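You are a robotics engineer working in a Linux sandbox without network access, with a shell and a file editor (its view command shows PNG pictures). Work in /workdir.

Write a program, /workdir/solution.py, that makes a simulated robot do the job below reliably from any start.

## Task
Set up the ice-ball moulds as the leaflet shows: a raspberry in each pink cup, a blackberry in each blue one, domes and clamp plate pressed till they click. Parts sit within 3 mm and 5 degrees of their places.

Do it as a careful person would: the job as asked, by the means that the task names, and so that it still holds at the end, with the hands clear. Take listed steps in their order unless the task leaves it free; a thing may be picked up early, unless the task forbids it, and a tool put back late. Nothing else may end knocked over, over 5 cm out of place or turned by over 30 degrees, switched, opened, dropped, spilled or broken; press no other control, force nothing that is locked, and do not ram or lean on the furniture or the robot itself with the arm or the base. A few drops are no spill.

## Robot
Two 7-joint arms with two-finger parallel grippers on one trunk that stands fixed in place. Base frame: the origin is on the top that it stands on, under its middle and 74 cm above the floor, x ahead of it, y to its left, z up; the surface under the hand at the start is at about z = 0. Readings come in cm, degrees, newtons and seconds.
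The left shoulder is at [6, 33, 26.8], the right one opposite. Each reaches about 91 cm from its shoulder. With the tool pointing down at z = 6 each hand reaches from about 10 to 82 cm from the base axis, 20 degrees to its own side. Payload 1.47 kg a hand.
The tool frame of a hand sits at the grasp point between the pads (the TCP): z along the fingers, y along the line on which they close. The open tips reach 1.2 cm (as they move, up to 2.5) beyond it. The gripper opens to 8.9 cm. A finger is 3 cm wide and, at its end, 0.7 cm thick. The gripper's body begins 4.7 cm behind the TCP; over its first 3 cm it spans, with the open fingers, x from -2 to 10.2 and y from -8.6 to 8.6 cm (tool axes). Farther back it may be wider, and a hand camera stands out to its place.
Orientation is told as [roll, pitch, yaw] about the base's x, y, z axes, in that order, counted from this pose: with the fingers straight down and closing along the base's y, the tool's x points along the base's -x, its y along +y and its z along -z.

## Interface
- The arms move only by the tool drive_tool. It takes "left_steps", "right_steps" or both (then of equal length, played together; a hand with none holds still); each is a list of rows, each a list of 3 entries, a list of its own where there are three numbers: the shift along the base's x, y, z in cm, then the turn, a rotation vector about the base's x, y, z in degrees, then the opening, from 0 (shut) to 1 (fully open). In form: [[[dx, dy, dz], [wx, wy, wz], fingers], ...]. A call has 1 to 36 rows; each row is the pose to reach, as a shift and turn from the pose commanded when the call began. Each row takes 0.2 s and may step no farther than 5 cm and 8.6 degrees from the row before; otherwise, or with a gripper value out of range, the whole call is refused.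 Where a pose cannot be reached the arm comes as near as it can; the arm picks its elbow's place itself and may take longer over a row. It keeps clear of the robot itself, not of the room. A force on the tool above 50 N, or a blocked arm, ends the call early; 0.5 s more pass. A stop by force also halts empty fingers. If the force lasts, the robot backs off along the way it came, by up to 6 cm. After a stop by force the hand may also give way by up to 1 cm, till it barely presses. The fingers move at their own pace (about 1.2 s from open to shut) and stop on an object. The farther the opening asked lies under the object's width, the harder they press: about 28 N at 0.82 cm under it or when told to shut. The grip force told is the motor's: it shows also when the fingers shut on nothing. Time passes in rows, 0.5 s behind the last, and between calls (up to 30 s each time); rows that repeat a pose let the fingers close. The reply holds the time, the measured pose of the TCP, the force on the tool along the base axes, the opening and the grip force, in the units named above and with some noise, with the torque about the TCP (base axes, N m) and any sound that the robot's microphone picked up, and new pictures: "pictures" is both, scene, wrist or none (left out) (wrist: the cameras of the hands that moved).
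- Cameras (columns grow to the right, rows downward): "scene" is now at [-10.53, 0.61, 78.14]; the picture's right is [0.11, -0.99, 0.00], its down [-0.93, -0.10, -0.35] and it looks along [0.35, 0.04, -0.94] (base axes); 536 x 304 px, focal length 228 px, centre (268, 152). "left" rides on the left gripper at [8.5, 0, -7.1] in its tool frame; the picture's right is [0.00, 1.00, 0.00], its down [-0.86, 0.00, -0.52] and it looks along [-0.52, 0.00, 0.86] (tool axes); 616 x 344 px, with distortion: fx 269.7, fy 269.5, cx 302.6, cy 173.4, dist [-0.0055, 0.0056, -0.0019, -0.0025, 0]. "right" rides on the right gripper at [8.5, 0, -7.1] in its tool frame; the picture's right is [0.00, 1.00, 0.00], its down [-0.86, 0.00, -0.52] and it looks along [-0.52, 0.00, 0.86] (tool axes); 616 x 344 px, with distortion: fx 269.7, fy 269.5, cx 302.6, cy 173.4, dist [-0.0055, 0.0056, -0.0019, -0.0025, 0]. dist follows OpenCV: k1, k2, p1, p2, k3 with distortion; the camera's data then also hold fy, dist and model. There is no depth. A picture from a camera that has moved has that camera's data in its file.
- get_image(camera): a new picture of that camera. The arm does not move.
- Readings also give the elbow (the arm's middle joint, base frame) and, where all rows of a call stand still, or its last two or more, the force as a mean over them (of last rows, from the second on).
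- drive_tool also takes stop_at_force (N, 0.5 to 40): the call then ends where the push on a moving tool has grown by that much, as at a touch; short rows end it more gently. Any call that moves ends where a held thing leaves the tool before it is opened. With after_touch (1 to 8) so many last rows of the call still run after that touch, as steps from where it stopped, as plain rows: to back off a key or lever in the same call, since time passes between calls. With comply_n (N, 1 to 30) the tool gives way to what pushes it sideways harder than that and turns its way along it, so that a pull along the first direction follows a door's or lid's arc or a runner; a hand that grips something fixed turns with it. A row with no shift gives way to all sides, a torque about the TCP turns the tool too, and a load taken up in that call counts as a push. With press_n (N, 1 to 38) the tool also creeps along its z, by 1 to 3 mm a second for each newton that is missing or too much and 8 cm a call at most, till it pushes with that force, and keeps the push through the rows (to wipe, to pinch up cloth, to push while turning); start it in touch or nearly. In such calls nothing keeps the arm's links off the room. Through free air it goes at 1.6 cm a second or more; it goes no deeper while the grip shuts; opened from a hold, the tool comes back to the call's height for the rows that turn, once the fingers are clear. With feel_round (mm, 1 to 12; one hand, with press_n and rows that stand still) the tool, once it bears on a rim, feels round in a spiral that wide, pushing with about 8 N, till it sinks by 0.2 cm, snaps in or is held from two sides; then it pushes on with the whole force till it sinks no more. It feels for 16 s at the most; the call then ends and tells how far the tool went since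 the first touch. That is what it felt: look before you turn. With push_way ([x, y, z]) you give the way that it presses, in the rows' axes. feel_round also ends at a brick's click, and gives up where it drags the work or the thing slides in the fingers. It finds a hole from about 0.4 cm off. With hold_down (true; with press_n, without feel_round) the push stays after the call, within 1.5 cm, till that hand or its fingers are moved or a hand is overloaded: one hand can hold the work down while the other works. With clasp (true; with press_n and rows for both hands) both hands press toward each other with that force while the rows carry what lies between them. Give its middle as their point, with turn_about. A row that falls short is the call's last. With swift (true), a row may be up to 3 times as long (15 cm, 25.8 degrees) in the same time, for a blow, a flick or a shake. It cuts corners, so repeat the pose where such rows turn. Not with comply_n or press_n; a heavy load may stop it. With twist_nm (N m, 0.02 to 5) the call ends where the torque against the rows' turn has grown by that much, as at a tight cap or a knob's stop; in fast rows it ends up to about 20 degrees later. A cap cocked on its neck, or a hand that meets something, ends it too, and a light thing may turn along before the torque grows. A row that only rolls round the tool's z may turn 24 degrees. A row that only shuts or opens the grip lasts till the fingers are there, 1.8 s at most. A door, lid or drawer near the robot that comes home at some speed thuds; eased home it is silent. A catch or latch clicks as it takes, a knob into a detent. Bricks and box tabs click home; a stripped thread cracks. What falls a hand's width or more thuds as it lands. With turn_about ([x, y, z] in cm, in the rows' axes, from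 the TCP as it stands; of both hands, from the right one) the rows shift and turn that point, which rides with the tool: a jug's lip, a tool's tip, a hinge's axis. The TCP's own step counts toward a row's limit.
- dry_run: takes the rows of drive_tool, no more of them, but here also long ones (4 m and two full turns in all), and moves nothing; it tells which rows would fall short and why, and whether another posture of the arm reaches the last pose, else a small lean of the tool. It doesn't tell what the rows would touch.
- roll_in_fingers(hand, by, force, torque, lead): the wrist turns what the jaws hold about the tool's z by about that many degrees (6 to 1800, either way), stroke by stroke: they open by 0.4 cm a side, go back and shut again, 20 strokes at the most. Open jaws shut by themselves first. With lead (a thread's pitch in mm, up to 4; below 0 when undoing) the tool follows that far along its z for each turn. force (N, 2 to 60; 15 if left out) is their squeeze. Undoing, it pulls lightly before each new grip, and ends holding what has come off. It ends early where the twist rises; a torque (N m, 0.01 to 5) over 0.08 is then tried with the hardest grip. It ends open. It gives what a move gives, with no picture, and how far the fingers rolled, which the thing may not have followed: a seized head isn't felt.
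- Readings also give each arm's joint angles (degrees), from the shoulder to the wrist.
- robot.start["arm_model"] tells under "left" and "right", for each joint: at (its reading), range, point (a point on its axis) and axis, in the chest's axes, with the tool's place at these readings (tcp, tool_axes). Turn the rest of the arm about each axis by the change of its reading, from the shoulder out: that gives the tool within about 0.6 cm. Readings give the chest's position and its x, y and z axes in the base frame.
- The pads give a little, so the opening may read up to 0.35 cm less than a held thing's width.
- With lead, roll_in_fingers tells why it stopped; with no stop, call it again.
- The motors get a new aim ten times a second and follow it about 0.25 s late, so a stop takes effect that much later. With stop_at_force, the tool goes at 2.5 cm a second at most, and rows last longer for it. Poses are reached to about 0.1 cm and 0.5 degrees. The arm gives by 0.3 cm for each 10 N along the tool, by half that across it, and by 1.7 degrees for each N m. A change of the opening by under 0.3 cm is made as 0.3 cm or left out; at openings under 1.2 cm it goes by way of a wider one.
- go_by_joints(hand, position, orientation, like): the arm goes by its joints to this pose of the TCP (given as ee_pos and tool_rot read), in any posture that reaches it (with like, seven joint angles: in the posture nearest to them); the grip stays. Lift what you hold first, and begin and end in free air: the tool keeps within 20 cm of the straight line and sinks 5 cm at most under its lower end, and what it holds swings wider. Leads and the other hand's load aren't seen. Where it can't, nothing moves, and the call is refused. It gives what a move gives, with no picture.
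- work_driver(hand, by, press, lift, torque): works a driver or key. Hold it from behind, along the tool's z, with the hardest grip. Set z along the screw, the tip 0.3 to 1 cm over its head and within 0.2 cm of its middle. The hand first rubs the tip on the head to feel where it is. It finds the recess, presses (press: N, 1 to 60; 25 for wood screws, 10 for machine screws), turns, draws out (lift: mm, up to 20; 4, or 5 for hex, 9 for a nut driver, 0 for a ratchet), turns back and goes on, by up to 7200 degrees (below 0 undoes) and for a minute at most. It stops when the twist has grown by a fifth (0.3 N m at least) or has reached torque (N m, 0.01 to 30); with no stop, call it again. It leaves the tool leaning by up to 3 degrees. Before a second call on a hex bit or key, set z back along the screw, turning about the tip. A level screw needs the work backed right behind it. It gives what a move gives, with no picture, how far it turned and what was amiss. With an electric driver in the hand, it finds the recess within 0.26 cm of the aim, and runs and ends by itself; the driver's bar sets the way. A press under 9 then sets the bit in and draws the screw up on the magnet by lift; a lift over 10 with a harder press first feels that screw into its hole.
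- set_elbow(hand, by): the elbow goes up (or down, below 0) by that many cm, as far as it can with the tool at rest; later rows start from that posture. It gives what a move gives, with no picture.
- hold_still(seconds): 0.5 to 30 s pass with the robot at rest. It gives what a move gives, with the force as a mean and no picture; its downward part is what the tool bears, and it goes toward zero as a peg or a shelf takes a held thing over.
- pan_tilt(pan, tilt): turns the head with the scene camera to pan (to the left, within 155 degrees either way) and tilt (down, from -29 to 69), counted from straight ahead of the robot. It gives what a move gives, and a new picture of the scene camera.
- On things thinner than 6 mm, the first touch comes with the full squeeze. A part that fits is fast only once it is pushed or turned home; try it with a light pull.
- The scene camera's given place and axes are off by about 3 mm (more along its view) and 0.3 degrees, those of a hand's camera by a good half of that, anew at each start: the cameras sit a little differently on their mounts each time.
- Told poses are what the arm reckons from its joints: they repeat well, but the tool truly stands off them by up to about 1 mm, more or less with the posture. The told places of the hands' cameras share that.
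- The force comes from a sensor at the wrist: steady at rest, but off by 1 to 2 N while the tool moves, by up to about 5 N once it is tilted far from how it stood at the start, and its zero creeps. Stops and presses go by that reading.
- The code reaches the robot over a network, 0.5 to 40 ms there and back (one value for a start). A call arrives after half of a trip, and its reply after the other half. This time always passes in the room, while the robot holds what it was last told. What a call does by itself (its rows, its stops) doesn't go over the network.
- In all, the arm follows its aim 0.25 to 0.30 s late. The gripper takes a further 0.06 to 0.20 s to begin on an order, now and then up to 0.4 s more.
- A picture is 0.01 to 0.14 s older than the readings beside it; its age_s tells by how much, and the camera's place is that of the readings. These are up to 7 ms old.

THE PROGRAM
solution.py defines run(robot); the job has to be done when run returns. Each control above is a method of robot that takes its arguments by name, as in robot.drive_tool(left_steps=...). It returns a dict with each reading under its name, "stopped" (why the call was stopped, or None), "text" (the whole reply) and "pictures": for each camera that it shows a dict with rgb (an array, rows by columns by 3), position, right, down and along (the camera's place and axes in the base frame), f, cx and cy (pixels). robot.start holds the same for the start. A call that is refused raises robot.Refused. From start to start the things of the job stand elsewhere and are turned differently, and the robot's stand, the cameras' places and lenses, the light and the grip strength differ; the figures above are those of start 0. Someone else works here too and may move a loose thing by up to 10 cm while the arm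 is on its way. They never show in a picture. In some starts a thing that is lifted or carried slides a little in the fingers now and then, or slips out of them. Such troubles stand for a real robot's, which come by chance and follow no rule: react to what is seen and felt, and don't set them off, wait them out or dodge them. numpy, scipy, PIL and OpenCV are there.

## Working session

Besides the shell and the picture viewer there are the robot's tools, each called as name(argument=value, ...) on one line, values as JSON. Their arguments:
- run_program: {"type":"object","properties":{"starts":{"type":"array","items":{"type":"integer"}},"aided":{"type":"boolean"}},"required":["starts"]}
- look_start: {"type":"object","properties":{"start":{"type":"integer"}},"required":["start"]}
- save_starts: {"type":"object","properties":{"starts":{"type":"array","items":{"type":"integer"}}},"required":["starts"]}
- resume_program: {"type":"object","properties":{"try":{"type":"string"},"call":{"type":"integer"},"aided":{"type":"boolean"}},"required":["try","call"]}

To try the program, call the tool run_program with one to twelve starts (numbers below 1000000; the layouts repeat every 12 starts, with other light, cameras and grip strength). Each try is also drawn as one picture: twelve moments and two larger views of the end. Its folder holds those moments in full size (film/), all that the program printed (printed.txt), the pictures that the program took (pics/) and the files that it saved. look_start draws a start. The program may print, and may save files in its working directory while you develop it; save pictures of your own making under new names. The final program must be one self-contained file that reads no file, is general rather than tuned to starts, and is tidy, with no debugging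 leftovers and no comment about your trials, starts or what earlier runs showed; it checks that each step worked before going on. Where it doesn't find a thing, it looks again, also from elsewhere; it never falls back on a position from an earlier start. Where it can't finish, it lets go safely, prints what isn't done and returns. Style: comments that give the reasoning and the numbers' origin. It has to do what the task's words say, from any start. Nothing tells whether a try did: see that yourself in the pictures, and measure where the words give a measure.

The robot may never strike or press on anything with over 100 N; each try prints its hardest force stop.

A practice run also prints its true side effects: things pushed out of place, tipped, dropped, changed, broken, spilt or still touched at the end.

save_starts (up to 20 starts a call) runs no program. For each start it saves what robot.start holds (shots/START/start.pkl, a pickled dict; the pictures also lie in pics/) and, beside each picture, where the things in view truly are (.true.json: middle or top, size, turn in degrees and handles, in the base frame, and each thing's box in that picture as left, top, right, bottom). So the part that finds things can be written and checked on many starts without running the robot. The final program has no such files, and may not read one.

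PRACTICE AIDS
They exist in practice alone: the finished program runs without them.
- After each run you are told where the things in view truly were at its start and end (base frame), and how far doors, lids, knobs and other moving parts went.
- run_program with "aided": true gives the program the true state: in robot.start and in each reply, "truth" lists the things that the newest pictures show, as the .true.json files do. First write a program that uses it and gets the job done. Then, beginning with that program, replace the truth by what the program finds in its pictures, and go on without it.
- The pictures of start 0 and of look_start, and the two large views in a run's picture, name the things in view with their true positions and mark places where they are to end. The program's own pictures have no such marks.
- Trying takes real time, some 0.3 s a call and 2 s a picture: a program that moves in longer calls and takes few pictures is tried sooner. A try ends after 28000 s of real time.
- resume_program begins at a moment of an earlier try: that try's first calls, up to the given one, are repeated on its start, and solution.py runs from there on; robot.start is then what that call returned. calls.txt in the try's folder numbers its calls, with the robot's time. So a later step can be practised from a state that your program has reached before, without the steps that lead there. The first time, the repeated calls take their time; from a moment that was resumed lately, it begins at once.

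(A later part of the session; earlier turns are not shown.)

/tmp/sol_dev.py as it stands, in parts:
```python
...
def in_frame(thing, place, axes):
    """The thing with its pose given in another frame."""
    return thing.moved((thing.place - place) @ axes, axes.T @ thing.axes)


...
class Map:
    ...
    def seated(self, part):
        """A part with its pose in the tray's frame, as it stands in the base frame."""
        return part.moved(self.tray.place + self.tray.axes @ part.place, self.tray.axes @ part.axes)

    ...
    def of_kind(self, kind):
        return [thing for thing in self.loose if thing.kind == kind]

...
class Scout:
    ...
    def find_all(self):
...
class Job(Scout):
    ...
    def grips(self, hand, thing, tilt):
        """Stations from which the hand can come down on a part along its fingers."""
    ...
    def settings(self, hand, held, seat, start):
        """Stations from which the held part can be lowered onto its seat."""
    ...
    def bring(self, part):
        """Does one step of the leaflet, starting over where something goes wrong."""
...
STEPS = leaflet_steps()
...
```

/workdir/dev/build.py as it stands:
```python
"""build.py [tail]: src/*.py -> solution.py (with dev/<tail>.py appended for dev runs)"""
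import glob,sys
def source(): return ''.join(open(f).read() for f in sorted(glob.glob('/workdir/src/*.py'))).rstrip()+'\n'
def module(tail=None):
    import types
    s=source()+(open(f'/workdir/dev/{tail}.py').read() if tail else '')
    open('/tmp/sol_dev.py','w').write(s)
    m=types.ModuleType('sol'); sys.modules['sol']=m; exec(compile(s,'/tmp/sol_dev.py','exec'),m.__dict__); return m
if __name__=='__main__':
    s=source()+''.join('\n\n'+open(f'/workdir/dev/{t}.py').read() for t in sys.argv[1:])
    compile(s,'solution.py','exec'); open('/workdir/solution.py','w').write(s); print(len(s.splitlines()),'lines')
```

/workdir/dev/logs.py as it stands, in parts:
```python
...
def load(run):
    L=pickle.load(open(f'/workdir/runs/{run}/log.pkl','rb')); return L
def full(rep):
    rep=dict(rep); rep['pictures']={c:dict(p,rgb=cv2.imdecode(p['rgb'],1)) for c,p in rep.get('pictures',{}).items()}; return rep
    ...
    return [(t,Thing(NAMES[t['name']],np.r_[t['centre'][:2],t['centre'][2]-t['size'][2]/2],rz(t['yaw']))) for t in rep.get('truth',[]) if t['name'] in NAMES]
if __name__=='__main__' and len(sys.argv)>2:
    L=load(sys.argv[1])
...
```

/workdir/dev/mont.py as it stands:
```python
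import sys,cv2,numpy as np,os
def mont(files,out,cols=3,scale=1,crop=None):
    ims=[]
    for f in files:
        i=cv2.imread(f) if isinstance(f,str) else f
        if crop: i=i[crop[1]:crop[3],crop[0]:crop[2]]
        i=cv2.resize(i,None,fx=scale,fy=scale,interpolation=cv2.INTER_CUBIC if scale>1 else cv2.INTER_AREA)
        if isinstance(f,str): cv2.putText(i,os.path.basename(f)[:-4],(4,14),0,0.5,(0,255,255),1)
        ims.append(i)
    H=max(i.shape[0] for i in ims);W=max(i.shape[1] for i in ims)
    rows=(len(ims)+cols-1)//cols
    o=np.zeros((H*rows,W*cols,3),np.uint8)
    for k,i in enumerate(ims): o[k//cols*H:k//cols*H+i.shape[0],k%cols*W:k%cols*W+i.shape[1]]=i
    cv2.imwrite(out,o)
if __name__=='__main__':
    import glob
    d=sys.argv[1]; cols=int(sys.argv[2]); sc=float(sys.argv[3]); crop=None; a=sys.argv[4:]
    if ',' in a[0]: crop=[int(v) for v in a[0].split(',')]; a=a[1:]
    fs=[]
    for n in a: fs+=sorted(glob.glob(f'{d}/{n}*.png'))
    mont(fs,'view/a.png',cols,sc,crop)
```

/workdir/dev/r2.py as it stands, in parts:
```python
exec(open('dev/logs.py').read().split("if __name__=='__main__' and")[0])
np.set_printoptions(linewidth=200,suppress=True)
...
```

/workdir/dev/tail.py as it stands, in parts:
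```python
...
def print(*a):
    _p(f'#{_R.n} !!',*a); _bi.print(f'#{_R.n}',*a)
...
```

```bash
cd /workdir && cat dev/t7.py | head -30; head -30 runs/024_start14/detail.txt | cut -c1-900; cat > dev/replay.py <<'EOF'
"""Replays a logged run offline: R=Replay(run, upto); job=play(R) stops with Done at call `upto`"""
exec(open('dev/logs.py').read().split("if __name__=='__main__' and len")[0])
class Done(BaseException): pass
class Replay:
    class Refused(Exception): pass
    def __init__(s,run,upto=None):
        s.L=load(run); s.n=0; s.upto=upto or len(s.L)-1; s.start=s.rep(0)
    def rep(s,n):
        r=full(s.L[n][2]); r['text']=''; return r
    def __getattr__(s,name):
        def call(**kw):
            if s.n>=s.upto: raise Done()
            s.n+=1; nm,k,r=s.L[s.n]
            assert nm==name,(s.n,nm,name)
            if isinstance(r,str): raise s.Refused(r)
            return s.rep(s.n)
        return call
def play(R,stop=None):
    job=S.Job(R)
    try:
        job.find_all()
        for k,part in enumerate(S.STEPS):
            if stop is not None and k>=stop: break
            job.bring(part)
    except Done: pass
    return job
EOF
cat > dev/q1.py <<'EOF'
exec(open('dev/replay.py').read())
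job=play(Replay('024_start14'),3)
for t in job.map.loose: print(t.kind,t.place.round(1),round(float(t.score),2),round(float(t.doubt),2))
seat=job.map.seated(S.STEPS[3]); print(seat.place)
for t in job.map.of_kind('blue cup'):
  for hand in S.HANDS:
    for tilt in S.TILTS:
        g=job.grips(hand,t,tilt)
        st=job.settings(hand,S.in_frame(t,g[0].place,g[0].axes),seat,g[0].posture) if g else None
        print(hand,tilt,len(g),st and len(st))
EOF
python3 dev/q1.py
```

```text
import sys,pickle,time,json; sys.path.insert(0,'dev')
import build; S=build.module(); globals().update({k:v for k,v in S.__dict__.items() if k[0]!='_'})
from mont import mont
NAMES={'blue mould cup':'blue cup','pink mould cup':'pink cup','frosted dome':'dome','large blackberry':'blackberry','large raspberry':'raspberry','teal clamp plate':'clamp plate','white mould tray':'tray'}
class Rb: pass
def overlay(v,things,sc=1.5):
    im=cv2.resize(np.uint8(v.rgb[...,::-1]),None,fx=sc,fy=sc,interpolation=cv2.INTER_CUBIC)
    P,_=visible_edges(v,things)
    for u in v.project(P[v.shows(P)]): cv2.circle(im,tuple(np.int32((u+.5)*sc)),1,(0,255,0),-1)
    return im
if __name__=='__main__':
  S.TRAY_SURE=0.3; out=[]
  for s in range(32):
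    rb=Rb(); rb.start=st=pickle.load(open(f'shots/{s}/start.pkl','rb')); b=Body(rb); m=Map()
    m.room.find_leaflet([b.view(c,m.room) for c in st['pictures']]); V=[b.view(c,m.room) for c in ('scene','left','right')]; m.room.find_table(V)
    tr={(t['name'],tuple(t['centre'])):t for c in ('scene','left','right') for t in json.load(open(f'shots/{s}/pics/000_{c}.true.json'))['things']}.values()
    T=[t for t in tr if 'tray' in t['name']][0]; line=[]
    for v in V:
        for g in candidates(v,m.room,'tray'):
            t,sh=m.fit_tray(v,g,2.,9); line.append('%.2f/%.2f e%.1f,%.0f'%(g.score,sh,length(t.place[:2]-T['centre'][:2]),wrapped(t.yaw-T['yaw'],90)))
        line.append('|')
    print(s,*line)
     #0 fit fingers 0.99 s24 d[ 0.06 -0.09 -0.03] 
     #0 fit fingers 0.98 s24 d[-0.01 -0.03  0.04] 
     #3 fit tray 0.90 s2 d[-0.06  0.03  0.  ] dyaw 5.2 err [ 0.75 -0.21  0.05] yaw -0.1
     #3 fit tray 0.92 s2 d[-0.02 -0.02  0.  ] dyaw -0.0 err [ 0.73 -0.22  0.05] yaw -0.1
     #8 fit tray 0.93 s2 d[0.11 0.19 0.  ] dyaw 0.1 err [ 0.85 -0.02  0.05] yaw -0.0
     #8 fit tray 0.87 s2 d[-0.19 -0.21  0.  ] dyaw 0.1 err [ 0.56 -0.41  0.05] yaw -0.0
     #9 fit tray 0.92 s2 d[-0.06  0.01  0.  ] dyaw 0.1 err [ 0.69 -0.19  0.05] yaw 0.0
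     #12 fit tray 0.98 s6 d[-0.83  0.13  0.  ] dyaw 0.1 err [-0.09 -0.07  0.05] yaw 0.0
  #12 survey done; missing [] [('clamp plate', 35.0, -40.6, 0.76, 2.3), ('dome', 39.6, -4.2, 0.75, 1.6), ('blue cup', 42.4, 17.5, 0.83, 0.5), ('blackberry', 34.5, 47.5, 0.85, 0.3), ('blackberry', 36.4, 42.8, 0.72, 0.3), ('dome', 30.0, -23.9, 0.84, 1.5), ('dome', 41.2, -20.6, 0.8, 1.6), ('dome', 28.0, -9.1, 0.7, 1.5), ('pink cup', 17.2, 21.4, 0.91, 0.4), ('pink cup', 36.3, 31.0, 0.77, 0.3), ('blue cup', 20.5, 42.4, 0.93, 0.4), ('raspberry', 31.6, 40.5, 0.79, 0.3), ('raspberry', 29.6, 45.3, 0.77, 0.4)]
#12 t=24 === pink cup [4.3 4.3 0.4]
  #12 choose left [36.3 31.   0. ] score 0.77 cost 1.4 tilt -15 [  3.  -7.   0. 140.   1.  62.   3.] err [-0.12  0.05  0.  ]
     #15 fit tray 0.71 s7 d[-0.02 -0.08  0.  ] dyaw -0.1 err [-0.11 -0.16  0.05] yaw -0.1
     #15 fit pink cup 0.84 s12 d[ 0.08 -0.03  0.  ] err [ 0.04 -0.01  0.  ]
     #18 fit pink cup 0.61 s20 d[-0.14 -0.01  0.  ] err [-0.1  -0.02  0.  ]
     #19 closed ask 4.86 5.71 27.8 True
   #20 drive  [38.15, 30.89, 9.73] F [0.2, 0.2, 0.2] w 4.93 stopped=stopped in row 5 (left hand): the held thing left the tool
#20 !! pink cup: the pink cup is not in the fingers
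     #22 seated pink cup False shown 0.00 colour 0.00
     #22 fit tray 0.75 s7 d[-0.01  0.05  0.  ] dyaw -0.1 err [-0.12 -0.11  0.05] yaw -0.2
  #22 choose left [37.  30.9  0. ] score 0.94 cost 1.3 tilt -15 [  3.  -6.   0. 139.   1.  62.   3.] err [-0.08  0.02  0.  ]
     #25 fit tray 0.77 s7 d[-0.04 -0.    0.  ] dyaw 0.1 err [-0.15 -0.11  0.05] yaw -0.1
     #25 fit pink cup 0.88 s12 d[-0.   -0.04  0.  ] err [-0.09 -0.02  0.  ]
     #28 fit pink cup 0.62 s20 d[-0.15 -0.01  0.  ] err [-0.23 -0.03  0.  ]
     #29 closed ask 4.86 5.71 27.8 True
     #32 fit pink cup 0.54 s20 d[0.   0.   0.03] err [ 0.04  0.07 -0.  ]
     #32 inhand true-believed (tool) [ 0.02  0.08 -0.04] tilt 0
     #32 fit tray 0.85 s11 d[0.18 0.13 0.  ] dyaw -0.0 err [0.03 0.02 0.05] yaw -0.1
     #35 fit pink cup 0.51 s20 d[0.   0.   0.08] err [0.03 0.05 0.08]
     #35 inhand true-believed (tool) [ 0.02  0.06 -0.01] tilt 0
     #35 fit tray 0.58 s14 d[ 0.04 -0.01  0.  ] dyaw 0.0 err [0.07 0.01 0.05] yaw -0.1
pink cup: the pink cup is not in the fingers
clamp plate [ 35.  -40.6   0. ] 0.76 2.32
blackberry [34.5 47.5  0.4] 0.85 0.28
blackberry [36.4 42.8  0.4] 0.72 0.29
dome [ 30.  -23.9   0. ] 0.84 1.53
dome [ 41.2 -20.6   0. ] 0.8 1.62
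blue cup [20.5 42.4  0. ] 0.93 0.39
raspberry [29.6 45.3  0.4] 0.77 0.36
raspberry [31.6 40.6  0.4] 0.84 0.33
blackberry [22.1 40.   0. ] 0.45 0.6
dome [27.7 -8.9  0. ] 0.81 0.47
dome [39. -4.  0.] 0.77 0.59
[19.21635507  1.44506879  0.4       ]
left 0 0 None
left 15 0 None
left -15 0 None
left 30 0 None
left 45 0 None
left 55 0 None
right 0 0 None
right 15 0 None
right -15 0 None
right 30 0 None
right 45 0 None
right 55 0 None
```

```bash
cd /workdir && f(){ awk -v n=$2 '{l[NR]=$0} $0 ~ "^#"n" !!" {for(i=NR-'$3';i<=NR;i++) print l[i]}' runs/024_start$1/detail.txt | cut -c1-170 | sed 's/stopped=stopped in //'; echo; }; f 12 53 15; f 15 49 15; f 15 76 15; f 16 29 15
```

```text
     #39 fit blue cup 0.39 s20 d[0.06 0.06 0.  ] err [0.31 0.13 0.  ]
     #40 closed ask 4.86 5.68 27.7 True
     #44 fit blue cup 0.53 s21 d[0.   0.   0.09] err [-0.03 -0.16  0.1 ]
     #44 inhand true-believed (tool) [ 0.14 -0.08 -0.03] tilt 1
     #44 fit tray 0.59 s11 d[0.01 0.03 0.  ] dyaw 0.3 err [0.05 0.05 0.05] yaw 0.2
     #47 fit blue cup 0.48 s21 d[0.   0.   0.08] err [-0.04 -0.09  0.07]
     #47 inhand true-believed (tool) [ 0.09 -0.03 -0.03] tilt 1
     #47 fit tray 0.52 s14 d[-0.03  0.    0.  ] dyaw -0.1 err [0.02 0.05 0.05] yaw 0.1
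   #49 drive  [23.59, 14.38, 4.85] F [-0.2, -0.4, -0.2] w 5.68 row 10 (right hand): touch; the
     #49 gentle blue cup True over 0.77
     #51 fit blue cup 0.50 s21 d[0.   0.   0.08] err [-0.06 -0.06  0.08]
     #51 inhand true-believed (tool) [ 0.08  0.01 -0.02] tilt 0
     #51 fit tray 0.53 s14 d[-0.01  0.    0.  ] dyaw -0.0 err [0.01 0.06 0.05] yaw 0.1
   #53 drive  [23.52, 14.35, 4.83] F [0.0, -0.5, -0.3] w 5.68 row 10 (right hand): touch; the
     #53 gentle blue cup True over 0.75
#53 !! blue cup: the blue cup does not go down into its place

     #36 fit blue cup 0.50 s19 d[-0.08  0.05  0.  ] err [-0.01 -0.02  0.  ]
     #37 closed ask 4.86 5.79 24.0 True
     #40 fit blue cup 0.55 s19 d[0.   0.   0.11] err [ 0.06 -0.02  0.11]
     #40 inhand true-believed (tool) [-0.05 -0.04 -0.  ] tilt 0
     #40 fit tray 0.64 s11 d[ 0.08 -0.08  0.  ] dyaw -0.3 err [ 0.08 -0.08  0.05] yaw -0.7
     #43 fit blue cup 0.56 s19 d[0.   0.   0.11] err [ 0.04 -0.01  0.15]
     #43 inhand true-believed (tool) [-0.04 -0.03  0.04] tilt 0
     #43 fit tray 0.48 s15 d[ 0.03 -0.08  0.  ] dyaw 0.4 err [ 0.11 -0.16  0.05] yaw -0.3
   #45 drive  [35.54, -12.31, 4.78] F [-0.5, 0.2, -0.4] w 5.79 row 9 (left hand): touch; the c
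     #45 gentle blue cup True over 0.93
     #47 fit blue cup 0.54 s19 d[0.   0.   0.11] err [0.05 0.   0.1 ]
     #47 inhand true-believed (tool) [-0.04 -0.02 -0.01] tilt 0
     #47 fit tray 0.49 s15 d[ 0.02 -0.    0.  ] dyaw -0.1 err [ 0.14 -0.16  0.05] yaw -0.4
   #49 drive  [35.58, -12.23, 4.7] F [-0.4, 0.3, -0.1] w 5.79 row 10 (left hand): touch; the 
     #49 gentle blue cup True over 0.85
#49 !! blue cup: the blue cup does not go down into its place

     #62 fit blue cup 0.53 s19 d[-0.07  0.07  0.  ] err [0.   0.04 0.  ]
     #63 closed ask 4.86 5.79 22.7 True
     #67 fit blue cup 0.57 s20 d[0.  0.  0.1] err [0.07 0.03 0.1 ]
     #67 inhand true-believed (tool) [-0.08 -0.    0.  ] tilt 0
     #67 fit tray 0.68 s11 d[-0.04  0.1   0.  ] dyaw -0.3 err [ 0.1  -0.07  0.05] yaw -0.6
     #70 fit blue cup 0.52 s20 d[0.  0.  0.1] err [ 0.05 -0.04  0.13]
     #70 inhand true-believed (tool) [-0.03 -0.06  0.03] tilt 0
     #70 fit tray 0.45 s15 d[ 0.02 -0.11  0.  ] dyaw 0.2 err [ 0.12 -0.18  0.05] yaw -0.4
   #72 drive  [35.56, -12.33, 4.79] F [-0.2, 0.6, -0.4] w 5.79 row 8 (left hand): touch; the c
     #72 gentle blue cup True over 0.98
     #74 fit blue cup 0.50 s20 d[0.  0.  0.1] err [ 0.08 -0.02  0.18]
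     #74 inhand true-believed (tool) [-0.06 -0.05  0.08] tilt 0
     #74 fit tray 0.47 s15 d[ 0.03 -0.03  0.  ] dyaw 0.0 err [ 0.15 -0.21  0.05] yaw -0.3
   #76 drive  [35.56, -12.31, 4.77] F [-0.3, 0.5, -0.4] w 5.79 row 9 (left hand): touch; the c
     #76 gentle blue cup True over 0.96
#76 !! blue cup: the blue cup does not go down into its place

     #15 fit pink cup 0.58 s21 d[-0.11 -0.15  0.  ] err [-0.05 -0.18  0.  ]
     #16 closed ask 4.86 5.81 23.2 True
     #20 fit pink cup 0.65 s21 d[0.   0.   0.06] err [-0.12  0.11  0.06]
     #20 inhand true-believed (tool) [ 0.16  0.   -0.04] tilt 1
     #20 fit tray 0.78 s11 d[ 0.07 -0.05  0.  ] dyaw -0.1 err [ 0.06 -0.03  0.05] yaw 0.2
     #23 fit pink cup 0.63 s21 d[0.   0.   0.06] err [-0.16  0.06 -0.03]
     #23 inhand true-believed (tool) [ 0.13 -0.07 -0.13] tilt 1
     #23 fit tray 0.73 s14 d[-0.01  0.03  0.  ] dyaw -0.1 err [0.05 0.01 0.05] yaw 0.1
   #25 drive  [33.47, 11.86, 4.86] F [-0.4, 0.0, 0.1] w 5.81 row 10 (left hand): touch; the 
     #25 gentle pink cup True over 0.71
     #27 fit pink cup 0.59 s21 d[0.   0.   0.07] err [-0.09  0.1   0.01]
     #27 inhand true-believed (tool) [ 0.11  0.02 -0.09] tilt 1
     #27 fit tray 0.67 s14 d[-0.01 -0.01  0.  ] dyaw 0.0 err [ 0.04 -0.    0.05] yaw 0.1
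   #29 drive  [33.52, 11.83, 5.02] F [0.0, -0.1, -0.4] w 5.81 row 9 (left hand): touch; the c
     #29 gentle pink cup True over 0.87
#29 !! pink cup: the pink cup does not go down into its place
```

```bash
cd /workdir && f(){ awk -v n=$2 '{l[NR]=$0} $0 ~ "^#"n" !!" {for(i=NR-'$3';i<=NR;i++) print l[i]}' runs/024_start$1/detail.txt | cut -c1-150 | sed 's/stopped=stopped in //' | grep -v "drive "; echo; }; f 20 90 15; f 23 71 15; f 17 345 18; f 17 373 15;  f 18 306 18; f 18 332 15
```

```text
     #77 fit blue cup 0.51 s20 d[-0.15  0.01  0.  ] err [-0.17  0.08  0.  ]
     #78 closed ask 4.86 5.8 22.6 True
     #81 fit blue cup 0.60 s20 d[0.   0.   0.11] err [0.07 0.02 0.05]
     #81 inhand true-believed (tool) [ 0.05  0.05 -0.06] tilt 0
     #81 fit tray 0.63 s11 d[ 0.14 -0.1   0.  ] dyaw -0.3 err [ 0.08 -0.05  0.05] yaw -0.0
     #84 fit blue cup 0.59 s20 d[0.   0.   0.11] err [0.04 0.07 0.09]
     #84 inhand true-believed (tool) [ 0.08 -0.01 -0.02] tilt 0
     #84 fit tray 0.49 s15 d[ 0.05 -0.02  0.  ] dyaw 0.1 err [ 0.13 -0.07  0.05] yaw 0.1
     #86 gentle blue cup True over 0.84
     #88 fit blue cup 0.61 s20 d[0.  0.  0.1] err [ 0.01 -0.01  0.04]
     #88 inhand true-believed (tool) [-0.    0.01 -0.06] tilt 0
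     #88 fit tray 0.52 s15 d[ 0.01 -0.    0.  ] dyaw 0.1 err [ 0.15 -0.08  0.05] yaw 0.1
     #90 gentle blue cup True over 0.83
#90 !! blue cup: the blue cup does not go down into its place

     #57 fit pink cup 0.48 s20 d[-0.18 -0.07  0.  ] err [-0.16 -0.08  0.  ]
     #58 closed ask 4.86 5.76 27.9 True
     #62 fit pink cup 0.24 s20 d[ 0.   0.  -0.1] 
     #62 inhand true-believed (tool) [ 0.25 -0.   -0.04] tilt 6
     #62 fit tray 0.70 s11 d[0.06 0.01 0.  ] dyaw 0.1 err [ 0.07 -0.04  0.05] yaw -0.1
     #65 fit pink cup 0.34 s20 d[ 0.    0.   -0.21] err [-0.01 -0.23 -0.19] TILT 6
     #65 inhand true-believed (tool) [ 0.23 -0.01 -0.04] tilt 6
     #65 fit tray 0.60 s14 d[-0.09  0.02  0.  ] dyaw -0.1 err [-0.02 -0.02  0.05] yaw -0.2
     #67 gentle pink cup True over 0.84
     #69 fit pink cup 0.37 s20 d[ 0.    0.   -0.22] err [-0.03 -0.32 -0.21] TILT 6
     #69 inhand true-believed (tool) [ 0.31  0.01 -0.07] tilt 6
     #69 fit tray 0.62 s14 d[ 0.03 -0.01  0.  ] dyaw -0.0 err [ 0.01 -0.04  0.05] yaw -0.2
     #71 gentle pink cup True over 0.84
#71 !! pink cup: the pink cup does not go down into its place

     #325 fit tray 0.79 s11 d[ 0.05 -0.01  0.  ] dyaw 0.1 err [0.08 0.   0.05] yaw 0.3
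#325 t=533 === dome [ 4.3 -4.3  3.3]
  #325 choose left [ 25.3 -44.5   0. ] score 0.76 cost 3.2 tilt 30 [ 65.  44.   8.  76.  19.  37. -49.] err [  1.72 -27.77  -3.3 ]
     #328 fit tray 0.92 s7 d[-0.12  0.08  0.  ] dyaw 0.2 err [-0.04  0.08  0.05] yaw 0.6
     #328 fit dome 0.93 s10 d[-0.16 -0.05  0.  ] err [0.06 0.08 0.  ]
     #331 fit dome 0.83 s16 d[-0.03  0.03  0.  ] err [0.04 0.12 0.  ]
     #332 closed ask 1.27 2.11 27.7 True
     #336 fit dome 0.75 s16 d[0.   0.   0.15] err [-0.06  0.1   0.08]
     #336 inhand true-believed (tool) [ 0.14 -0.01 -0.  ] tilt 0
     #336 fit tray 0.88 s10 d[-0.08  0.08  0.  ] dyaw 0.0 err [-0.    0.08  0.05] yaw 0.4
     #339 fit dome 0.73 s15 d[ 0.    0.   -0.82] err [-0.02  0.02 -0.81]
     #339 inhand true-believed (tool) [ 0.43 -0.01 -0.69] tilt 1
     #339 fit tray 0.81 s12 d[ 0.02 -0.03  0.  ] dyaw 0.2 err [0.02 0.05 0.05] yaw 0.6
     #341 gentle dome False over -0.42
     #343 fit dome 0.82 s15 d[0.   0.   0.01] err [-0.06  0.06 -0.88]
     #343 inhand true-believed (tool) [ 0.52 -0.01 -0.73] tilt 0
     #343 fit tray 0.82 s11 d[-0.02  0.02  0.  ] dyaw -0.1 err [-0.    0.07  0.05] yaw 0.5
     #345 gentle dome False over -0.43
#345 !! dome: the dome does not go down into its place

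     #356 fit tray 0.99 s7 d[-0.1  0.   0. ] dyaw 0.3 err [-0.1   0.07  0.05] yaw 0.8
     #356 fit dome 0.90 s10 d[ 0.04 -0.03  0.  ] err [0.1  0.05 0.  ]
     #359 fit dome 0.85 s16 d[-0.01  0.04  0.  ] err [0.09 0.09 0.  ]
     #360 closed ask 1.27 2.11 22.2 True
     #364 fit dome 0.85 s15 d[ 0.    0.   -0.79] err [-0.05  0.1  -0.75]
     #364 inhand true-believed (tool) [ 0.46 -0.04 -0.6 ] tilt 0
     #364 fit tray 0.84 s10 d[-0.02 -0.01  0.  ] dyaw -0.2 err [-0.02  0.06  0.05] yaw 0.2
     #367 fit dome 0.77 s15 d[ 0.    0.   -0.05] err [ 0.02  0.07 -0.86]
     #367 inhand true-believed (tool) [ 0.47  0.02 -0.67] tilt 0
     #367 fit tray 0.82 s11 d[ 0.02 -0.01  0.  ] dyaw 0.1 err [0.   0.05 0.05] yaw 0.3
     #369 gentle dome False over -0.37
     #371 fit dome 0.81 s15 d[ 0.    0.   -0.03] err [ 0.02  0.05 -0.83]
     #371 inhand true-believed (tool) [ 0.45  0.02 -0.67] tilt 0
     #371 fit tray 0.83 s11 d[ 0.01 -0.01  0.  ] dyaw 0.0 err [0.01 0.04 0.05] yaw 0.3
     #373 gentle dome False over -0.39
#373 !! dome: the dome does not go down into its place

     #284 fit tray 0.64 s11 d[-0.03  0.    0.  ] dyaw -0.1 err [-0.01  0.12  0.05] yaw 0.0
#284 t=479 === dome [ 4.3 -4.3  3.3]
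  #284 choose right [12.4 22.5  0. ] score 0.63 cost 4.4 tilt 45 [ 53.  -2.  15. 160. -38. -26.  19.] err [-0.19  0.14  0.  ]
     #290 fit tray 0.65 s8 d[ 0.02 -0.04  0.  ] dyaw 0.1 err [0.01 0.09 0.05] yaw 0.2
     #290 fit dome 0.55 s10 d[-0.3   0.11  0.  ] err [-0.49  0.24  0.  ]
     #293 fit dome 0.77 s16 d[ 0.37 -0.17  0.  ] err [-0.12  0.08  0.  ]
     #294 closed ask 1.27 2.16 27.4 True
     #297 fit dome 0.39 s17 d[0.   0.   1.07] err [0.09 0.23 1.09]
     #297 inhand true-believed (tool) [-0.19  0.01 -0.15] tilt 0
     #297 fit tray 0.71 s10 d[0.08 0.01 0.  ] dyaw 0.1 err [0.08 0.13 0.05] yaw 0.2
     #300 fit dome 0.54 s15 d[ 0.    0.   -0.98] err [ 0.06  0.23 -1.  ]
     #300 inhand true-believed (tool) [ 0.55  0.04 -0.87] tilt 0
     #300 fit tray 0.61 s12 d[ 0.04 -0.02  0.  ] dyaw 0.1 err [0.12 0.11 0.05] yaw 0.2
     #302 gentle dome False over -0.42
     #304 fit dome 0.53 s15 d[ 0.    0.   -0.72] err [ 0.    0.22 -1.73]
     #304 inhand true-believed (tool) [ 1.08  0.09 -1.36] tilt 0
     #304 fit tray 0.62 s12 d[ 0.01 -0.    0.  ] dyaw 0.1 err [0.13 0.11 0.05] yaw 0.3
     #306 gentle dome False over -0.43
#306 !! dome: the dome does not go down into its place

     #316 fit tray 0.63 s8 d[-0.11 -0.03  0.  ] dyaw -0.1 err [0.02 0.08 0.05] yaw 0.2
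     #316 fit dome 0.50 s10 d[-0.39 -0.16  0.  ] err [-0.48  0.18  0.  ]
     #319 fit dome 0.76 s16 d[ 0.35 -0.12  0.  ] err [-0.13  0.06  0.  ]
     #320 closed ask 1.27 2.16 27.8 True
     #323 fit dome 0.51 s16 d[ 0.    0.   -0.03] err [-0.05  0.13  0.06]
     #323 inhand true-believed (tool) [-0.13  0.09 -0.01] tilt 1
     #323 fit tray 0.68 s10 d[-0.01  0.02  0.  ] dyaw 0.0 err [0.12 0.13 0.05] yaw 0.3
     #326 fit dome 0.46 s15 d[ 0.    0.   -0.78] err [-0.05  0.08 -0.7 ]
     #326 inhand true-believed (tool) [ 0.45  0.07 -0.53] tilt 1
     #326 fit tray 0.63 s12 d[ 0.02 -0.02  0.  ] dyaw -0.1 err [0.14 0.11 0.05] yaw 0.3
     #328 gentle dome False over -0.42
     #330 fit dome 0.44 s16 d[0.  0.  0.8] err [0.02 0.09 0.15]
     #330 inhand true-believed (tool) [ 0.4   0.01 -0.53] tilt 0
     #330 fit tray 0.63 s12 d[-0.01 -0.01  0.  ] dyaw 0.0 err [0.13 0.1  0.05] yaw 0.3
     #332 gentle dome False over -0.35
#332 !! dome: the dome does not go down into its place
```

```bash
cd /workdir
cat > solution.py <<'EOF'
import numpy as np
def run(robot):
    s=robot.start
    h='left' if s['left_finger_force']>5 else 'right'
    def row(d,w): return [list(d),[0,0,0],w]
    w=4.86/8.88
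    def show(r):
        print(r['time_s'],r[h+'_ee_pos'],r[h+'_ft_force'],r[h+'_moment'],r[h+'_gripper_width'],r.get('heard'),r['stopped'])
    show(s)
    r=robot.drive_tool(**{h+'_steps':[row([0,0,0],w)]*4},press_n=4,push_way=[0,0,-1]); show(r)
    r=robot.drive_tool(**{h+'_steps':[row([0,0,0],w)]*3},press_n=8,feel_round=5,push_way=[0,0,-1],pictures='wrist'); show(r); print(r['text'][:1500]); print([k for k in r])
    print([(t['name'],t['centre'],t.get('tilt'),t['yaw']) for t in r['truth'] if 'cup' in t['name'] or 'tray' in t['name']])
EOF
grep -n "" runs/024_start15/calls.txt | sed -n 44,48p
```

```text
44:44 84.4 s drive_tool
45:45 86.8 s drive_tool
46:46 87.7 s drive_tool
47:47 88.5 s drive_tool
48:48 89.3 s drive_tool
```

resume_program(try="024_start15", call=45, aided=true)

```text
start 15: the program ran to its end; ended at 91 s after 2 calls; force stops 0; side effects: im cup4 is still touched; picture: runs/025_start15/film.png
truly, at the start (base frame, cm): white mould tray middle [35.2, -18.2, 3.5], turned -47.0 degrees; pink mould cup middle [18.0, -10.7, 1.8], turned 40.0 degrees; large raspberry middle [5.8, 13.6, 1.6], turned -12.0 degrees; pink mould cup middle [10.6, -5.1, 1.8], turned -141.0 degrees; large raspberry middle [10.8, 12.5, 1.6], turned 38.0 degrees; blue mould cup middle [15.9, -26.4, 1.8], turned 48.0 degrees; blue mould cup middle [23.3, 3.1, 1.8], turned -129.0 degrees; large blackberry middle [6.9, 18.7, 1.6], turned 138.0 degrees; frosted dome middle [64.4, -30.9, 2.3], turned 125.0 degrees; frosted dome middle [28.4, -32.3, 2.3], turned -53.0 degrees; frosted dome middle [48.0, -31.6, 2.3], turned 158.0 degrees; frosted dome middle [60.8, -49.3, 2.3], turned -49.0 degrees; teal clamp plate middle [45.5, -62.9, 1.7],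 turned -90.0 degrees; leaflet middle [60.9, -1.7, 13.3], turned -52.0 degrees
truly, at the end (base frame, cm): white mould tray middle [35.2, -18.2, 3.5], turned -47.0 degrees; pink mould cup middle [41.2, -18.4, 2.2], turned 98.0 degrees; pink mould cup middle [10.6, -5.1, 1.8], turned -141.0 degrees; large raspberry middle [10.8, 12.5, 1.6], turned 38.0 degrees; blue mould cup middle [15.9, -26.4, 1.8], turned 48.0 degrees; large blackberry middle [11.9, 17.6, 1.6], turned 88.0 degrees; blue mould cup middle [35.4, -12.1, 2.2], turned -41.0 degrees; frosted dome middle [64.4, -30.9, 2.3], turned 125.0 degrees; frosted dome middle [28.4, -32.3, 2.3], turned -53.0 degrees; frosted dome middle [48.0, -31.6, 2.3], turned 158.0 degrees; frosted dome middle [60.8, -49.3, 2.3], turned -49.0 degrees; teal clamp plate middle [45.5, -62.9, 1.7], turned -90.0 degrees; leaflet middle [60.9, -1.7, 13.3], turned -52.0 degrees; square berry dish middle [8.9, 15.6, 0.5], turned -12.0 degrees
86.8 [35.55, -12.32, 4.76] [-0.5, 0.2, -0.4] [0.06, -0.02, 0.0] 5.79 None stopped in row 9 (left hand): the force on the tool changed by as much as was asked; the commanded pose now lies on the row's line, as far along as the tool got
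88.1 [35.55, -12.31, 4.75] [-1.6, 2.5, 3.5] [0.0, 0.01, -0.01] 5.79 None None
90.7 [35.45, -12.12, 3.86] [-0.4, 0.8, 0.1] [-0.02, 0.0, 0.0] 5.79 None stopped in row 3 (left hand): it sank and bears again, or is held from two sides; the commanded pose is now the measured one
time_s: 90.7
left_ee_pos: [35.45, -12.12, 3.86]
left_tool_rot: [0.1, 0.0, -152.5]
left_ft_force: [-0.4, 0.8, 0.1]
left_mean force: [-1.49, 2.32, 4.61]
left_moment: [-0.02, 0.0, 0.0]
left_gripper_width: 5.79
left_finger_force: 23.6
left_joint angles: [57.9, 28.4, -1.1, 112.3, 0.9, 39.3, 83.7]
left_elbow: [15.9, 17.29, 50.09]
right_ee_pos: [21.15, -65.39, 38.97]
right_tool_rot: [0.0, 0.0, 115.0]
right_ft_force: [0.0, 0.0, 0.2]
right_mean force: [0.0, -0.1, 0.12]
right_moment: [-0.01, 0.0, 0.0]
right_gripper_width: 8.88
right_finger_force: 0.0
right_joint angles: [-64.4, -22.0, -0.4, 112.0, -0.2, 90.0, 0.2]
right_elbow: [3.3, -27.49, 55.91]
left joints allow a turn about the tool's z of: [300.0, -120.0]
the left tool went since the first touch: [-0.09, 0.18, -0.89]
chest position: [-0.01, -0.0, 26.82]
chest axes: [[1.0, 0.0, 0.0], [0.0, 1.0, 0.0], [0.0, 0.0, 1.0]]
head pan, tilt: [-0.1, 66.0]
stopped in row 3 (left hand): it sank and bears again, or is held from two sides; the commanded pose is now the measured one
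['stopped', 'text', 'time_s', 'left_ee_pos', 'left_tool_rot', 'left_ft_force', 'left_mean force', 'left_moment', 'left_gripper_width', 'left_finger_force', 'left_joint angles', 'left_elbow', 'right_ee_pos', 'right_tool_rot', 'right_ft_force', 'right_mean force', 'right_moment', 'right_gripper_width', 'right_finger_force', 'right_joint angles', 'right_elbow', "left joints allow a turn about the tool's z of", 'the left tool went since the first touch', 'chest position', 'chest axes', 'head pan, tilt', 'stopped in row 3 (left hand)', 'truth', 'pictures']
[('white mould tray', [35.2, -18.2, 3.5], 0, -47.0), ('pink mould cup', [41.2, -18.4, 2.2], 0, 98.0), ('pink mould cup', [10.6, -5.1, 1.8], 0, -141.0), ('blue mould cup', [15.9, -26.4, 1.8], 0, 48.0), ('blue mould cup', [35.4, -12.1, 2.2], 0, -41.0)]
```

```bash
cd /workdir && grep -n "gentle\|===\|heard" runs/024_start15/detail.txt | tail -22 | cut -c1-130; cat > solution.py <<'EOF'
import numpy as np
def run(robot):
    s=robot.start
    h='left' if s['left_finger_force']>5 else 'right'
    def row(d,w): return [list(map(float,d)),[0,0,0],w]
    w=(s[h+'_gripper_width']-0.9)/8.88
    def show(r):
        print(r['time_s'],r[h+'_ee_pos'],r[h+'_ft_force'],r[h+'_moment'],r[h+'_gripper_width'],r.get('heard'),(r['stopped'] or '')[:110],[v for k,v in r.items() if 'first touch' in k])
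    show(s)
    if s[h+'_gripper_width']<4:
        off=0.45
        r=robot.drive_tool(**{h+'_steps':[row([off,0,0],w)]*2}); show(r)
        r=robot.drive_tool(**{h+'_steps':[row([0,0,-.15*k],w) for k in range(1,25)]},stop_at_force=4); show(r)
    r=robot.drive_tool(**{h+'_steps':[row([0,0,0],w)]*3},press_n=8,feel_round=5,push_way=[0,0,-1],pictures='wrist'); show(r)
    print([(t['name'],t['centre'],t.get('tilt'),t['yaw']) for t in r['truth'] if 'berry' not in t['name']])
EOF
```

```text
101:#132 t=241 === blue cup [ 4.3 -4.3  0.4]
117:     #159 gentle blue cup True over -0.01
120:#163 t=298 === raspberry [4.3 4.3 1.1]
130:#191 t=340 === blackberry [-4.3  4.3  1.1]
139:#219 t=383 === raspberry [-4.3 -4.3  1.1]
149:#242 t=417 === blackberry [ 4.3 -4.3  1.1]
159:#274 t=465 === dome [4.3 4.3 3.3]
172:     #289 gentle dome True over 0.12
173:   #290 drive 10 [41.16, -18.42, 8.64] F [-2.6, -2.0, 8.5] w 2.16 heard=snap
175:#294 t=496 === dome [-4.3  4.3  3.3]
188:     #309 gentle dome True over -0.07
190:   #311 drive 16 [35.57, -12.08, 8.68] F [-4.4, -2.6, 15.6] w 2.19 heard=snap
192:#315 t=532 === dome [-4.3 -4.3  3.3]
205:     #330 gentle dome True over -0.08
206:   #331 drive 10 [29.26, -17.92, 8.5] F [-2.7, -3.2, 9.9] w 2.19 heard=snap
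208:#335 t=566 === dome [ 4.3 -4.3  3.3]
222:     #353 gentle dome True over 0.15
224:   #355 drive 16 [35.0, -24.36, 8.68] F [-3.2, 6.2, 15.8] w 2.16 heard=snap
226:#359 t=611 === clamp plate [0. 0. 6.]
241:     #378 gentle clamp plate True over 0.98
247:     #382 gentle clamp plate True over 0.26
251:   #386 drive 28 [35.28, -18.2, 9.04] F [-8.4, -3.0, 27.1] w 2.79 heard=snap
```

resume_program(try="024_start23", call=67, aided=true)

```text
start 23: the program ran to its end; ended at 136 s after 1 calls; force stops 0; side effects: im cup1 is still touched; picture: runs/026_start23/film.png
truly, at the start (base frame, cm): white mould tray middle [42.5, 17.9, 3.5], turned 131.0 degrees; pink mould cup middle [36.4, 38.7, 1.8], turned -127.0 degrees; large raspberry middle [59.9, 48.6, 1.6], turned -158.0 degrees; pink mould cup middle [39.5, 62.0, 1.8], turned 30.0 degrees; large raspberry middle [55.1, 46.7, 1.6], turned -108.0 degrees; blue mould cup middle [57.5, 25.8, 1.8], turned 31.0 degrees; large blackberry middle [57.1, 41.9, 1.6], turned -58.0 degrees; blue mould cup middle [41.5, 51.1, 1.8], turned -151.0 degrees; large blackberry middle [61.9, 43.8, 1.6], turned -8.0 degrees; frosted dome middle [26.7, 23.5, 2.3], turned 54.0 degrees; frosted dome middle [15.7, 18.1, 2.3], turned -139.0 degrees; frosted dome middle [27.6, 6.5, 2.3], turned -105.0 degrees; frosted dome middle [20.8, -8.8, 2.3], turned -97.0 degrees; teal clamp plate middle [1.0, -16.5, 1.7], turned -52.0 degrees; leaflet middle [57.3, -2.4, 13.3], turned -143.0 degrees; square berry dish middle [58.5, 45.3, 0.5], turned -158.0 degrees
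truly, at the end (base frame, cm): white mould tray middle [42.1, 17.3, 3.5], turned 131.0 degrees; pink mould cup middle [42.4, 23.3, 2.2], turned -59.0 degrees; pink mould cup middle [41.7, 11.1, 2.2], turned -105.0 degrees; blue mould cup middle [57.5, 25.8, 1.8], turned 31.0 degrees; blue mould cup middle [48.2, 16.9, 2.2], turned 175.0 degrees; frosted dome middle [26.7, 23.5, 2.3], turned 54.0 degrees; frosted dome middle [15.7, 18.1, 2.3], turned -139.0 degrees; frosted dome middle [27.6, 6.5, 2.3], turned -105.0 degrees; frosted dome middle [20.8, -8.8, 2.3], turned -97.0 degrees; teal clamp plate middle [1.0, -16.5, 1.7], turned -52.0 degrees; leaflet middle [57.3, -2.4, 13.3], turned -143.0 degrees
118.7 [42.95, 24.05, 5.1] [-0.1, -0.4, -0.4] [-0.08, -0.02, 0.03] 5.76 None stopped in row 10 (left hand): the force on the tool changed by as much as was asked; the commanded pose now l []
135.8 [42.39, 23.28, 4.22] [6.6, -0.3, 5.9] [-0.11, -0.05, 0.1] 5.76 None  [[-0.54, -0.65, -0.69]]
[('white mould tray', [42.1, 17.3, 3.5], 0, 131.0), ('pink mould cup', [42.4, 23.3, 2.2], 0, -59.0), ('pink mould cup', [41.7, 11.1, 2.2], 0, -105.0), ('blue mould cup', [57.5, 25.8, 1.8], 0, 31.0), ('blue mould cup', [48.2, 16.9, 2.2], 0, 175.0), ('frosted dome', [26.7, 23.5, 2.3], 0, 54.0), ('frosted dome', [15.7, 18.1, 2.3], 0, -139.0), ('frosted dome', [27.6, 6.5, 2.3], 0, -105.0), ('frosted dome', [20.8, -8.8, 2.3], 0, -97.0), ('teal clamp plate', [1.0, -16.5, 1.7], 0, -52.0), ('leaflet', [57.3, -2.4, 13.3], 0, -143.0)]
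```

resume_program(try="024_start15", call=308, aided=true)

```text
start 15: the program ran to its end; ended at 540 s after 3 calls; force stops 0; side effects: im dome4 is still touched; picture: runs/027_start15/film.png
truly, at the start (base frame, cm): white mould tray middle [35.2, -18.2, 3.5], turned -47.0 degrees; pink mould cup middle [18.0, -10.7, 1.8], turned 40.0 degrees; large raspberry middle [5.8, 13.6, 1.6], turned -12.0 degrees; pink mould cup middle [10.6, -5.1, 1.8], turned -141.0 degrees; large raspberry middle [10.8, 12.5, 1.6], turned 38.0 degrees; blue mould cup middle [15.9, -26.4, 1.8], turned 48.0 degrees; blue mould cup middle [23.3, 3.1, 1.8], turned -129.0 degrees; large blackberry middle [6.9, 18.7, 1.6], turned 138.0 degrees; frosted dome middle [64.4, -30.9, 2.3], turned 125.0 degrees; frosted dome middle [28.4, -32.3, 2.3], turned -53.0 degrees; frosted dome middle [48.0, -31.6, 2.3], turned 158.0 degrees; frosted dome middle [60.8, -49.3, 2.3], turned -49.0 degrees; teal clamp plate middle [45.5, -62.9, 1.7], turned -90.0 degrees; leaflet middle [60.9, -1.7, 13.3], turned -52.0 degrees
truly, at the end (base frame, cm): white mould tray middle [35.3, -18.1, 3.5], turned -48.0 degrees; pink mould cup middle [41.4, -18.3, 2.2], turned 98.0 degrees; large raspberry middle [41.3, -18.3, 2.3], turned -63.0 degrees; pink mould cup middle [29.2, -17.8, 2.2], turned 51.0 degrees; large raspberry middle [29.3, -17.4, 2.2], turned 52.0 degrees; blue mould cup middle [34.9, -24.2, 2.2], turned -60.0 degrees; large blackberry middle [34.9, -24.3, 2.3], turned 67.0 degrees; blue mould cup middle [35.6, -12.0, 2.2], turned -92.0 degrees; large blackberry middle [35.7, -12.1, 2.2], turned -180.0 degrees; frosted dome middle [28.4, -32.3, 2.3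], turned -53.0 degrees; frosted dome middle [41.4, -18.3, 5.7], turned -175.0 degrees; frosted dome middle [35.6, -12.0, 5.7], turned 8.0 degrees; teal clamp plate middle [45.5, -62.9, 1.7], turned -90.0 degrees; leaflet middle [60.9, -1.7, 13.3], turned -52.0 degrees; square berry dish middle [8.9, 15.6, 0.5], turned -12.0 degrees
524.0 [35.53, -12.1, 8.79] [-0.3, -0.2, 0.7] [0.0, -0.01, 0.0] 2.19 None stopped in row 13 (right hand): the force on the tool changed by as much as was asked; the commanded pose now  []
524.9 [35.79, -12.12, 8.8] [-3.9, -0.8, 2.9] [-0.01, 0.19, 0.01] 2.19 None  []
526.2 [35.75, -12.12, 8.8] [-2.5, -0.4, 2.2] [0.0, 0.06, 0.0] 2.19 None stopped in row 4 (right hand): the force on the tool changed by as much as was asked; the commanded pose now l []
540.4 [35.67, -12.03, 8.7] [-1.0, -0.7, 0.8] [-0.03, -0.04, 0.0] 2.19 snap stopped in row 3 (right hand): it sank and bears again, or is held from two sides; the commanded pose is now t [[-0.14, 0.08, -0.09]]
[('white mould tray', [35.3, -18.1, 3.5], 0, -48.0), ('pink mould cup', [41.4, -18.3, 2.2], 0, 98.0), ('pink mould cup', [29.2, -17.8, 2.2], 0, 51.0), ('blue mould cup', [34.9, -24.2, 2.2], 0, -60.0), ('blue mould cup', [35.6, -12.0, 2.2], 1, -92.0), ('frosted dome', [64.4, -30.9, 2.3], 0, 125.0), ('frosted dome', [28.4, -32.3, 2.3], 0, -53.0), ('frosted dome', [41.4, -18.3, 5.7], 0, -175.0), ('frosted dome', [35.6, -12.0, 5.7], 1, 8.0), ('teal clamp plate', [45.5, -62.9, 1.7], 0, -90.0), ('leaflet', [60.9, -1.7, 13.3], 0, -52.0)]
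```

resume_program(try="024_start15", call=377, aided=true)

```text
start 15: the program ran to its end; ended at 661 s after 3 calls; force stops 0; side effects: im cover is still touched; picture: runs/028_start15/film.png
truly, at the start (base frame, cm): white mould tray middle [35.2, -18.2, 3.5], turned -47.0 degrees; pink mould cup middle [18.0, -10.7, 1.8], turned 40.0 degrees; large raspberry middle [5.8, 13.6, 1.6], turned -12.0 degrees; pink mould cup middle [10.6, -5.1, 1.8], turned -141.0 degrees; large raspberry middle [10.8, 12.5, 1.6], turned 38.0 degrees; blue mould cup middle [15.9, -26.4, 1.8], turned 48.0 degrees; blue mould cup middle [23.3, 3.1, 1.8], turned -129.0 degrees; large blackberry middle [6.9, 18.7, 1.6], turned 138.0 degrees; frosted dome middle [64.4, -30.9, 2.3], turned 125.0 degrees; frosted dome middle [28.4, -32.3, 2.3], turned -53.0 degrees; frosted dome middle [48.0, -31.6, 2.3], turned 158.0 degrees; frosted dome middle [60.8, -49.3, 2.3], turned -49.0 degrees; teal clamp plate middle [45.5, -62.9, 1.7], turned -90.0 degrees; leaflet middle [60.9, -1.7, 13.3], turned -52.0 degrees
truly, at the end (base frame, cm): white mould tray middle [34.2, -18.4, 3.5], turned -48.0 degrees; pink mould cup middle [40.3, -18.6, 2.2], turned 98.0 degrees; large raspberry middle [40.3, -18.5, 2.3], turned -62.0 degrees; pink mould cup middle [28.1, -18.0, 2.2], turned 52.0 degrees; blue mould cup middle [33.9, -24.5, 2.2], turned -60.0 degrees; blue mould cup middle [34.5, -12.2, 2.2], turned -102.0 degrees; large blackberry middle [34.6, -12.3, 2.1], turned 171.0 degrees; frosted dome middle [28.1, -18.0, 5.7], turned -132.0 degrees; frosted dome middle [33.9, -24.5, 5.6], turned -56.0 degrees; frosted dome middle [40.2, -18.6, 5.7], turned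 -175.0 degrees; frosted dome middle [34.5, -12.2, 5.6], turned 8.0 degrees; teal clamp plate middle [34.1, -18.4, 7.8], turned -48.0 degrees; leaflet middle [60.9, -1.7, 13.3], turned -52.0 degrees; square berry dish middle [8.9, 15.6, 0.5], turned -12.0 degrees
646.7 [35.22, -18.22, 9.36] [-0.4, 0.0, 0.3] [-0.04, -0.05, -0.01] 2.79 None stopped in row 18 (right hand): the force on the tool changed by as much as was asked; the commanded pose now  []
647.7 [35.34, -18.22, 9.35] [-7.4, 0.0, 3.3] [-0.01, -0.05, 0.0] 2.79 None  []
648.9 [35.34, -18.22, 9.35] [-4.1, 0.3, 1.6] [-0.04, -0.06, -0.02] 2.79 None stopped in row 3 (right hand): the force on the tool changed by as much as was asked; the commanded pose now l []
661.2 [34.14, -18.44, 9.32] [4.9, -3.9, 8.0] [0.05, -0.18, 0.01] 2.79 None  [[-1.24, -0.24, -0.03]]
[('white mould tray', [34.2, -18.4, 3.5], 0, -48.0), ('pink mould cup', [40.3, -18.6, 2.2], 0, 98.0), ('pink mould cup', [28.1, -18.0, 2.2], 0, 52.0), ('blue mould cup', [33.9, -24.5, 2.2], 0, -60.0), ('blue mould cup', [34.5, -12.2, 2.2], 0, -102.0), ('frosted dome', [28.1, -18.0, 5.7], 0, -132.0), ('frosted dome', [33.9, -24.5, 5.6], 0, -56.0), ('frosted dome', [40.2, -18.6, 5.7], 0, -175.0), ('frosted dome', [34.5, -12.2, 5.6], 0, 8.0), ('teal clamp plate', [34.1, -18.4, 7.8], 0, -48.0), ('leaflet', [60.9, -1.7, 13.3], 0, -52.0)]
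```

```bash
cd /workdir && grep -c REFUSED runs/024_start15/detail.txt; grep REFUSED runs/024_start15/detail.txt | cut -c1-40; python3 dev/logs.py 024_start15 show 305 311 | cut -c1-200; python3 dev/logs.py 024_start15 show 374 383 | cut -c1-200; sed -n '303,309p;372,378p' runs/024_start15/calls.txt
```

```text
1
   #151 REFUSED go_by_joints it found no
305 drive r t515.6 rows 1 d[ 0.14 -0.12  0.  ] ask 1.27 {} -> [35.55, -12.21, 14.71] F [-0.1, -0.1, -0.2] w 2.19 27.3  
306 drive r t518.0 rows 9 d[ 0.01  0.07 -4.32] ask 1.27 {'stop_at_force': 4.0} -> [35.56, -12.14, 10.38] F [0.0, -0.2, 0.1] w 2.19 27.7  
307 drive r t518.7 rows 1 d[0. 0. 0.] ask 1.27 {'pictures': 'wrist'} -> [35.55, -12.15, 10.4] F [0.0, -0.2, -0.1] w 2.19 27.7  
308 drive r t519.5 rows 1 d[-0.05  0.05 -0.01] ask 1.27 {'stop_at_force': 4.0} -> [35.54, -12.02, 10.41] F [-0.2, 0.0, -0.3] w 2.19 27.6  
309 drive r t522.6 rows 13 d[-0.04 -0.08 -1.92] ask 1.27 {'stop_at_force': 4.0} -> [35.5, -12.1, 8.82] F [-0.2, -0.3, 0.6] w 2.19 27.5  stopped in row 13 (right hand): the force on the tool changed by
310 drive r t524.2 rows 5 d[0. 0. 0.] ask 1.27 {'press_n': 10, 'push_way': [0, 0, -1]} -> [35.54, -12.08, 8.78] F [-2.1, -1.1, 8.7] w 2.19 27.6  
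311 drive r t525.7 rows 5 d[-0.03 -0.01  0.  ] ask 1.27 {'press_n': 16, 'push_way': [0, 0, -1]} -> [35.57, -12.08, 8.68] F [-4.4, -2.6, 15.6] w 2.19 27.8 snap 
374 drive r t637.4 rows 1 d[-0.1  -0.04  0.  ] ask 1.89 {} -> [35.15, -18.18, 12.55] F [-0.4, -0.2, -0.8] w 2.79 24.5  
375 drive r t638.4 rows 2 d[ 0.04 -0.03 -0.77] ask 1.89 {'stop_at_force': 4.0} -> [35.22, -18.29, 11.8] F [-0.1, 0.0, -0.8] w 2.79 24.0  
376 drive r t639.1 rows 1 d[0. 0. 0.] ask 1.89 {'pictures': 'wrist'} -> [35.19, -18.28, 11.77] F [-0.5, -0.3, -1.0] w 2.79 24.4  
377 drive r t640.0 rows 1 d[-0.    0.07  0.01] ask 1.89 {'stop_at_force': 4.0} -> [35.21, -18.18, 11.82] F [-0.5, -0.2, -1.2] w 2.79 24.0  
378 drive r t643.4 rows 21 d[-0.02 -0.03 -3.14] ask 1.89 {'stop_at_force': 4.0} -> [35.21, -18.19, 10.06] F [-0.6, -0.1, -0.9] w 2.79 23.9  stopped in row 14 (right hand): the force on the tool change
379 drive r t644.7 rows 4 d[-0.02 -0.02  1.72] ask 1.89 {'stop_at_force': 4.0} -> [35.16, -18.22, 11.8] F [-0.6, 0.1, -0.9] w 2.79 24.1  
380 drive r t645.5 rows 1 d[0. 0. 0.] ask 1.89 {'pictures': 'wrist'} -> [35.15, -18.23, 11.77] F [-0.7, 0.0, -1.0] w 2.79 23.9  
381 drive r t646.3 rows 1 d[ 0.04 -0.01  0.01] ask 1.89 {'stop_at_force': 4.0} -> [35.23, -18.22, 11.72] F [-0.6, -0.1, -0.9] w 2.79 24.1  
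382 drive r t650.8 rows 21 d[-0.04 -0.02 -3.04] ask 1.89 {'stop_at_force': 4.0} -> [35.21, -18.22, 9.34] F [-0.6, -0.2, 0.6] w 2.79 23.8  stopped in row 20 (right hand): the force on the tool changed 
383 drive r t652.3 rows 5 d[0. 0. 0.] ask 1.89 {'press_n': 10, 'push_way': [0, 0, -1]} -> [35.25, -18.22, 9.33] F [-2.6, -2.6, 9.3] w 2.79 24.2  
303 514.8 s drive_tool
304 515.6 s drive_tool
305 518.0 s drive_tool
306 518.7 s drive_tool
307 519.5 s drive_tool
308 522.6 s drive_tool
309 524.2 s drive_tool
372 636.5 s drive_tool
373 637.4 s drive_tool
374 638.4 s drive_tool
375 639.1 s drive_tool
376 640.0 s drive_tool
377 643.4 s drive_tool
378 644.7 s drive_tool
```

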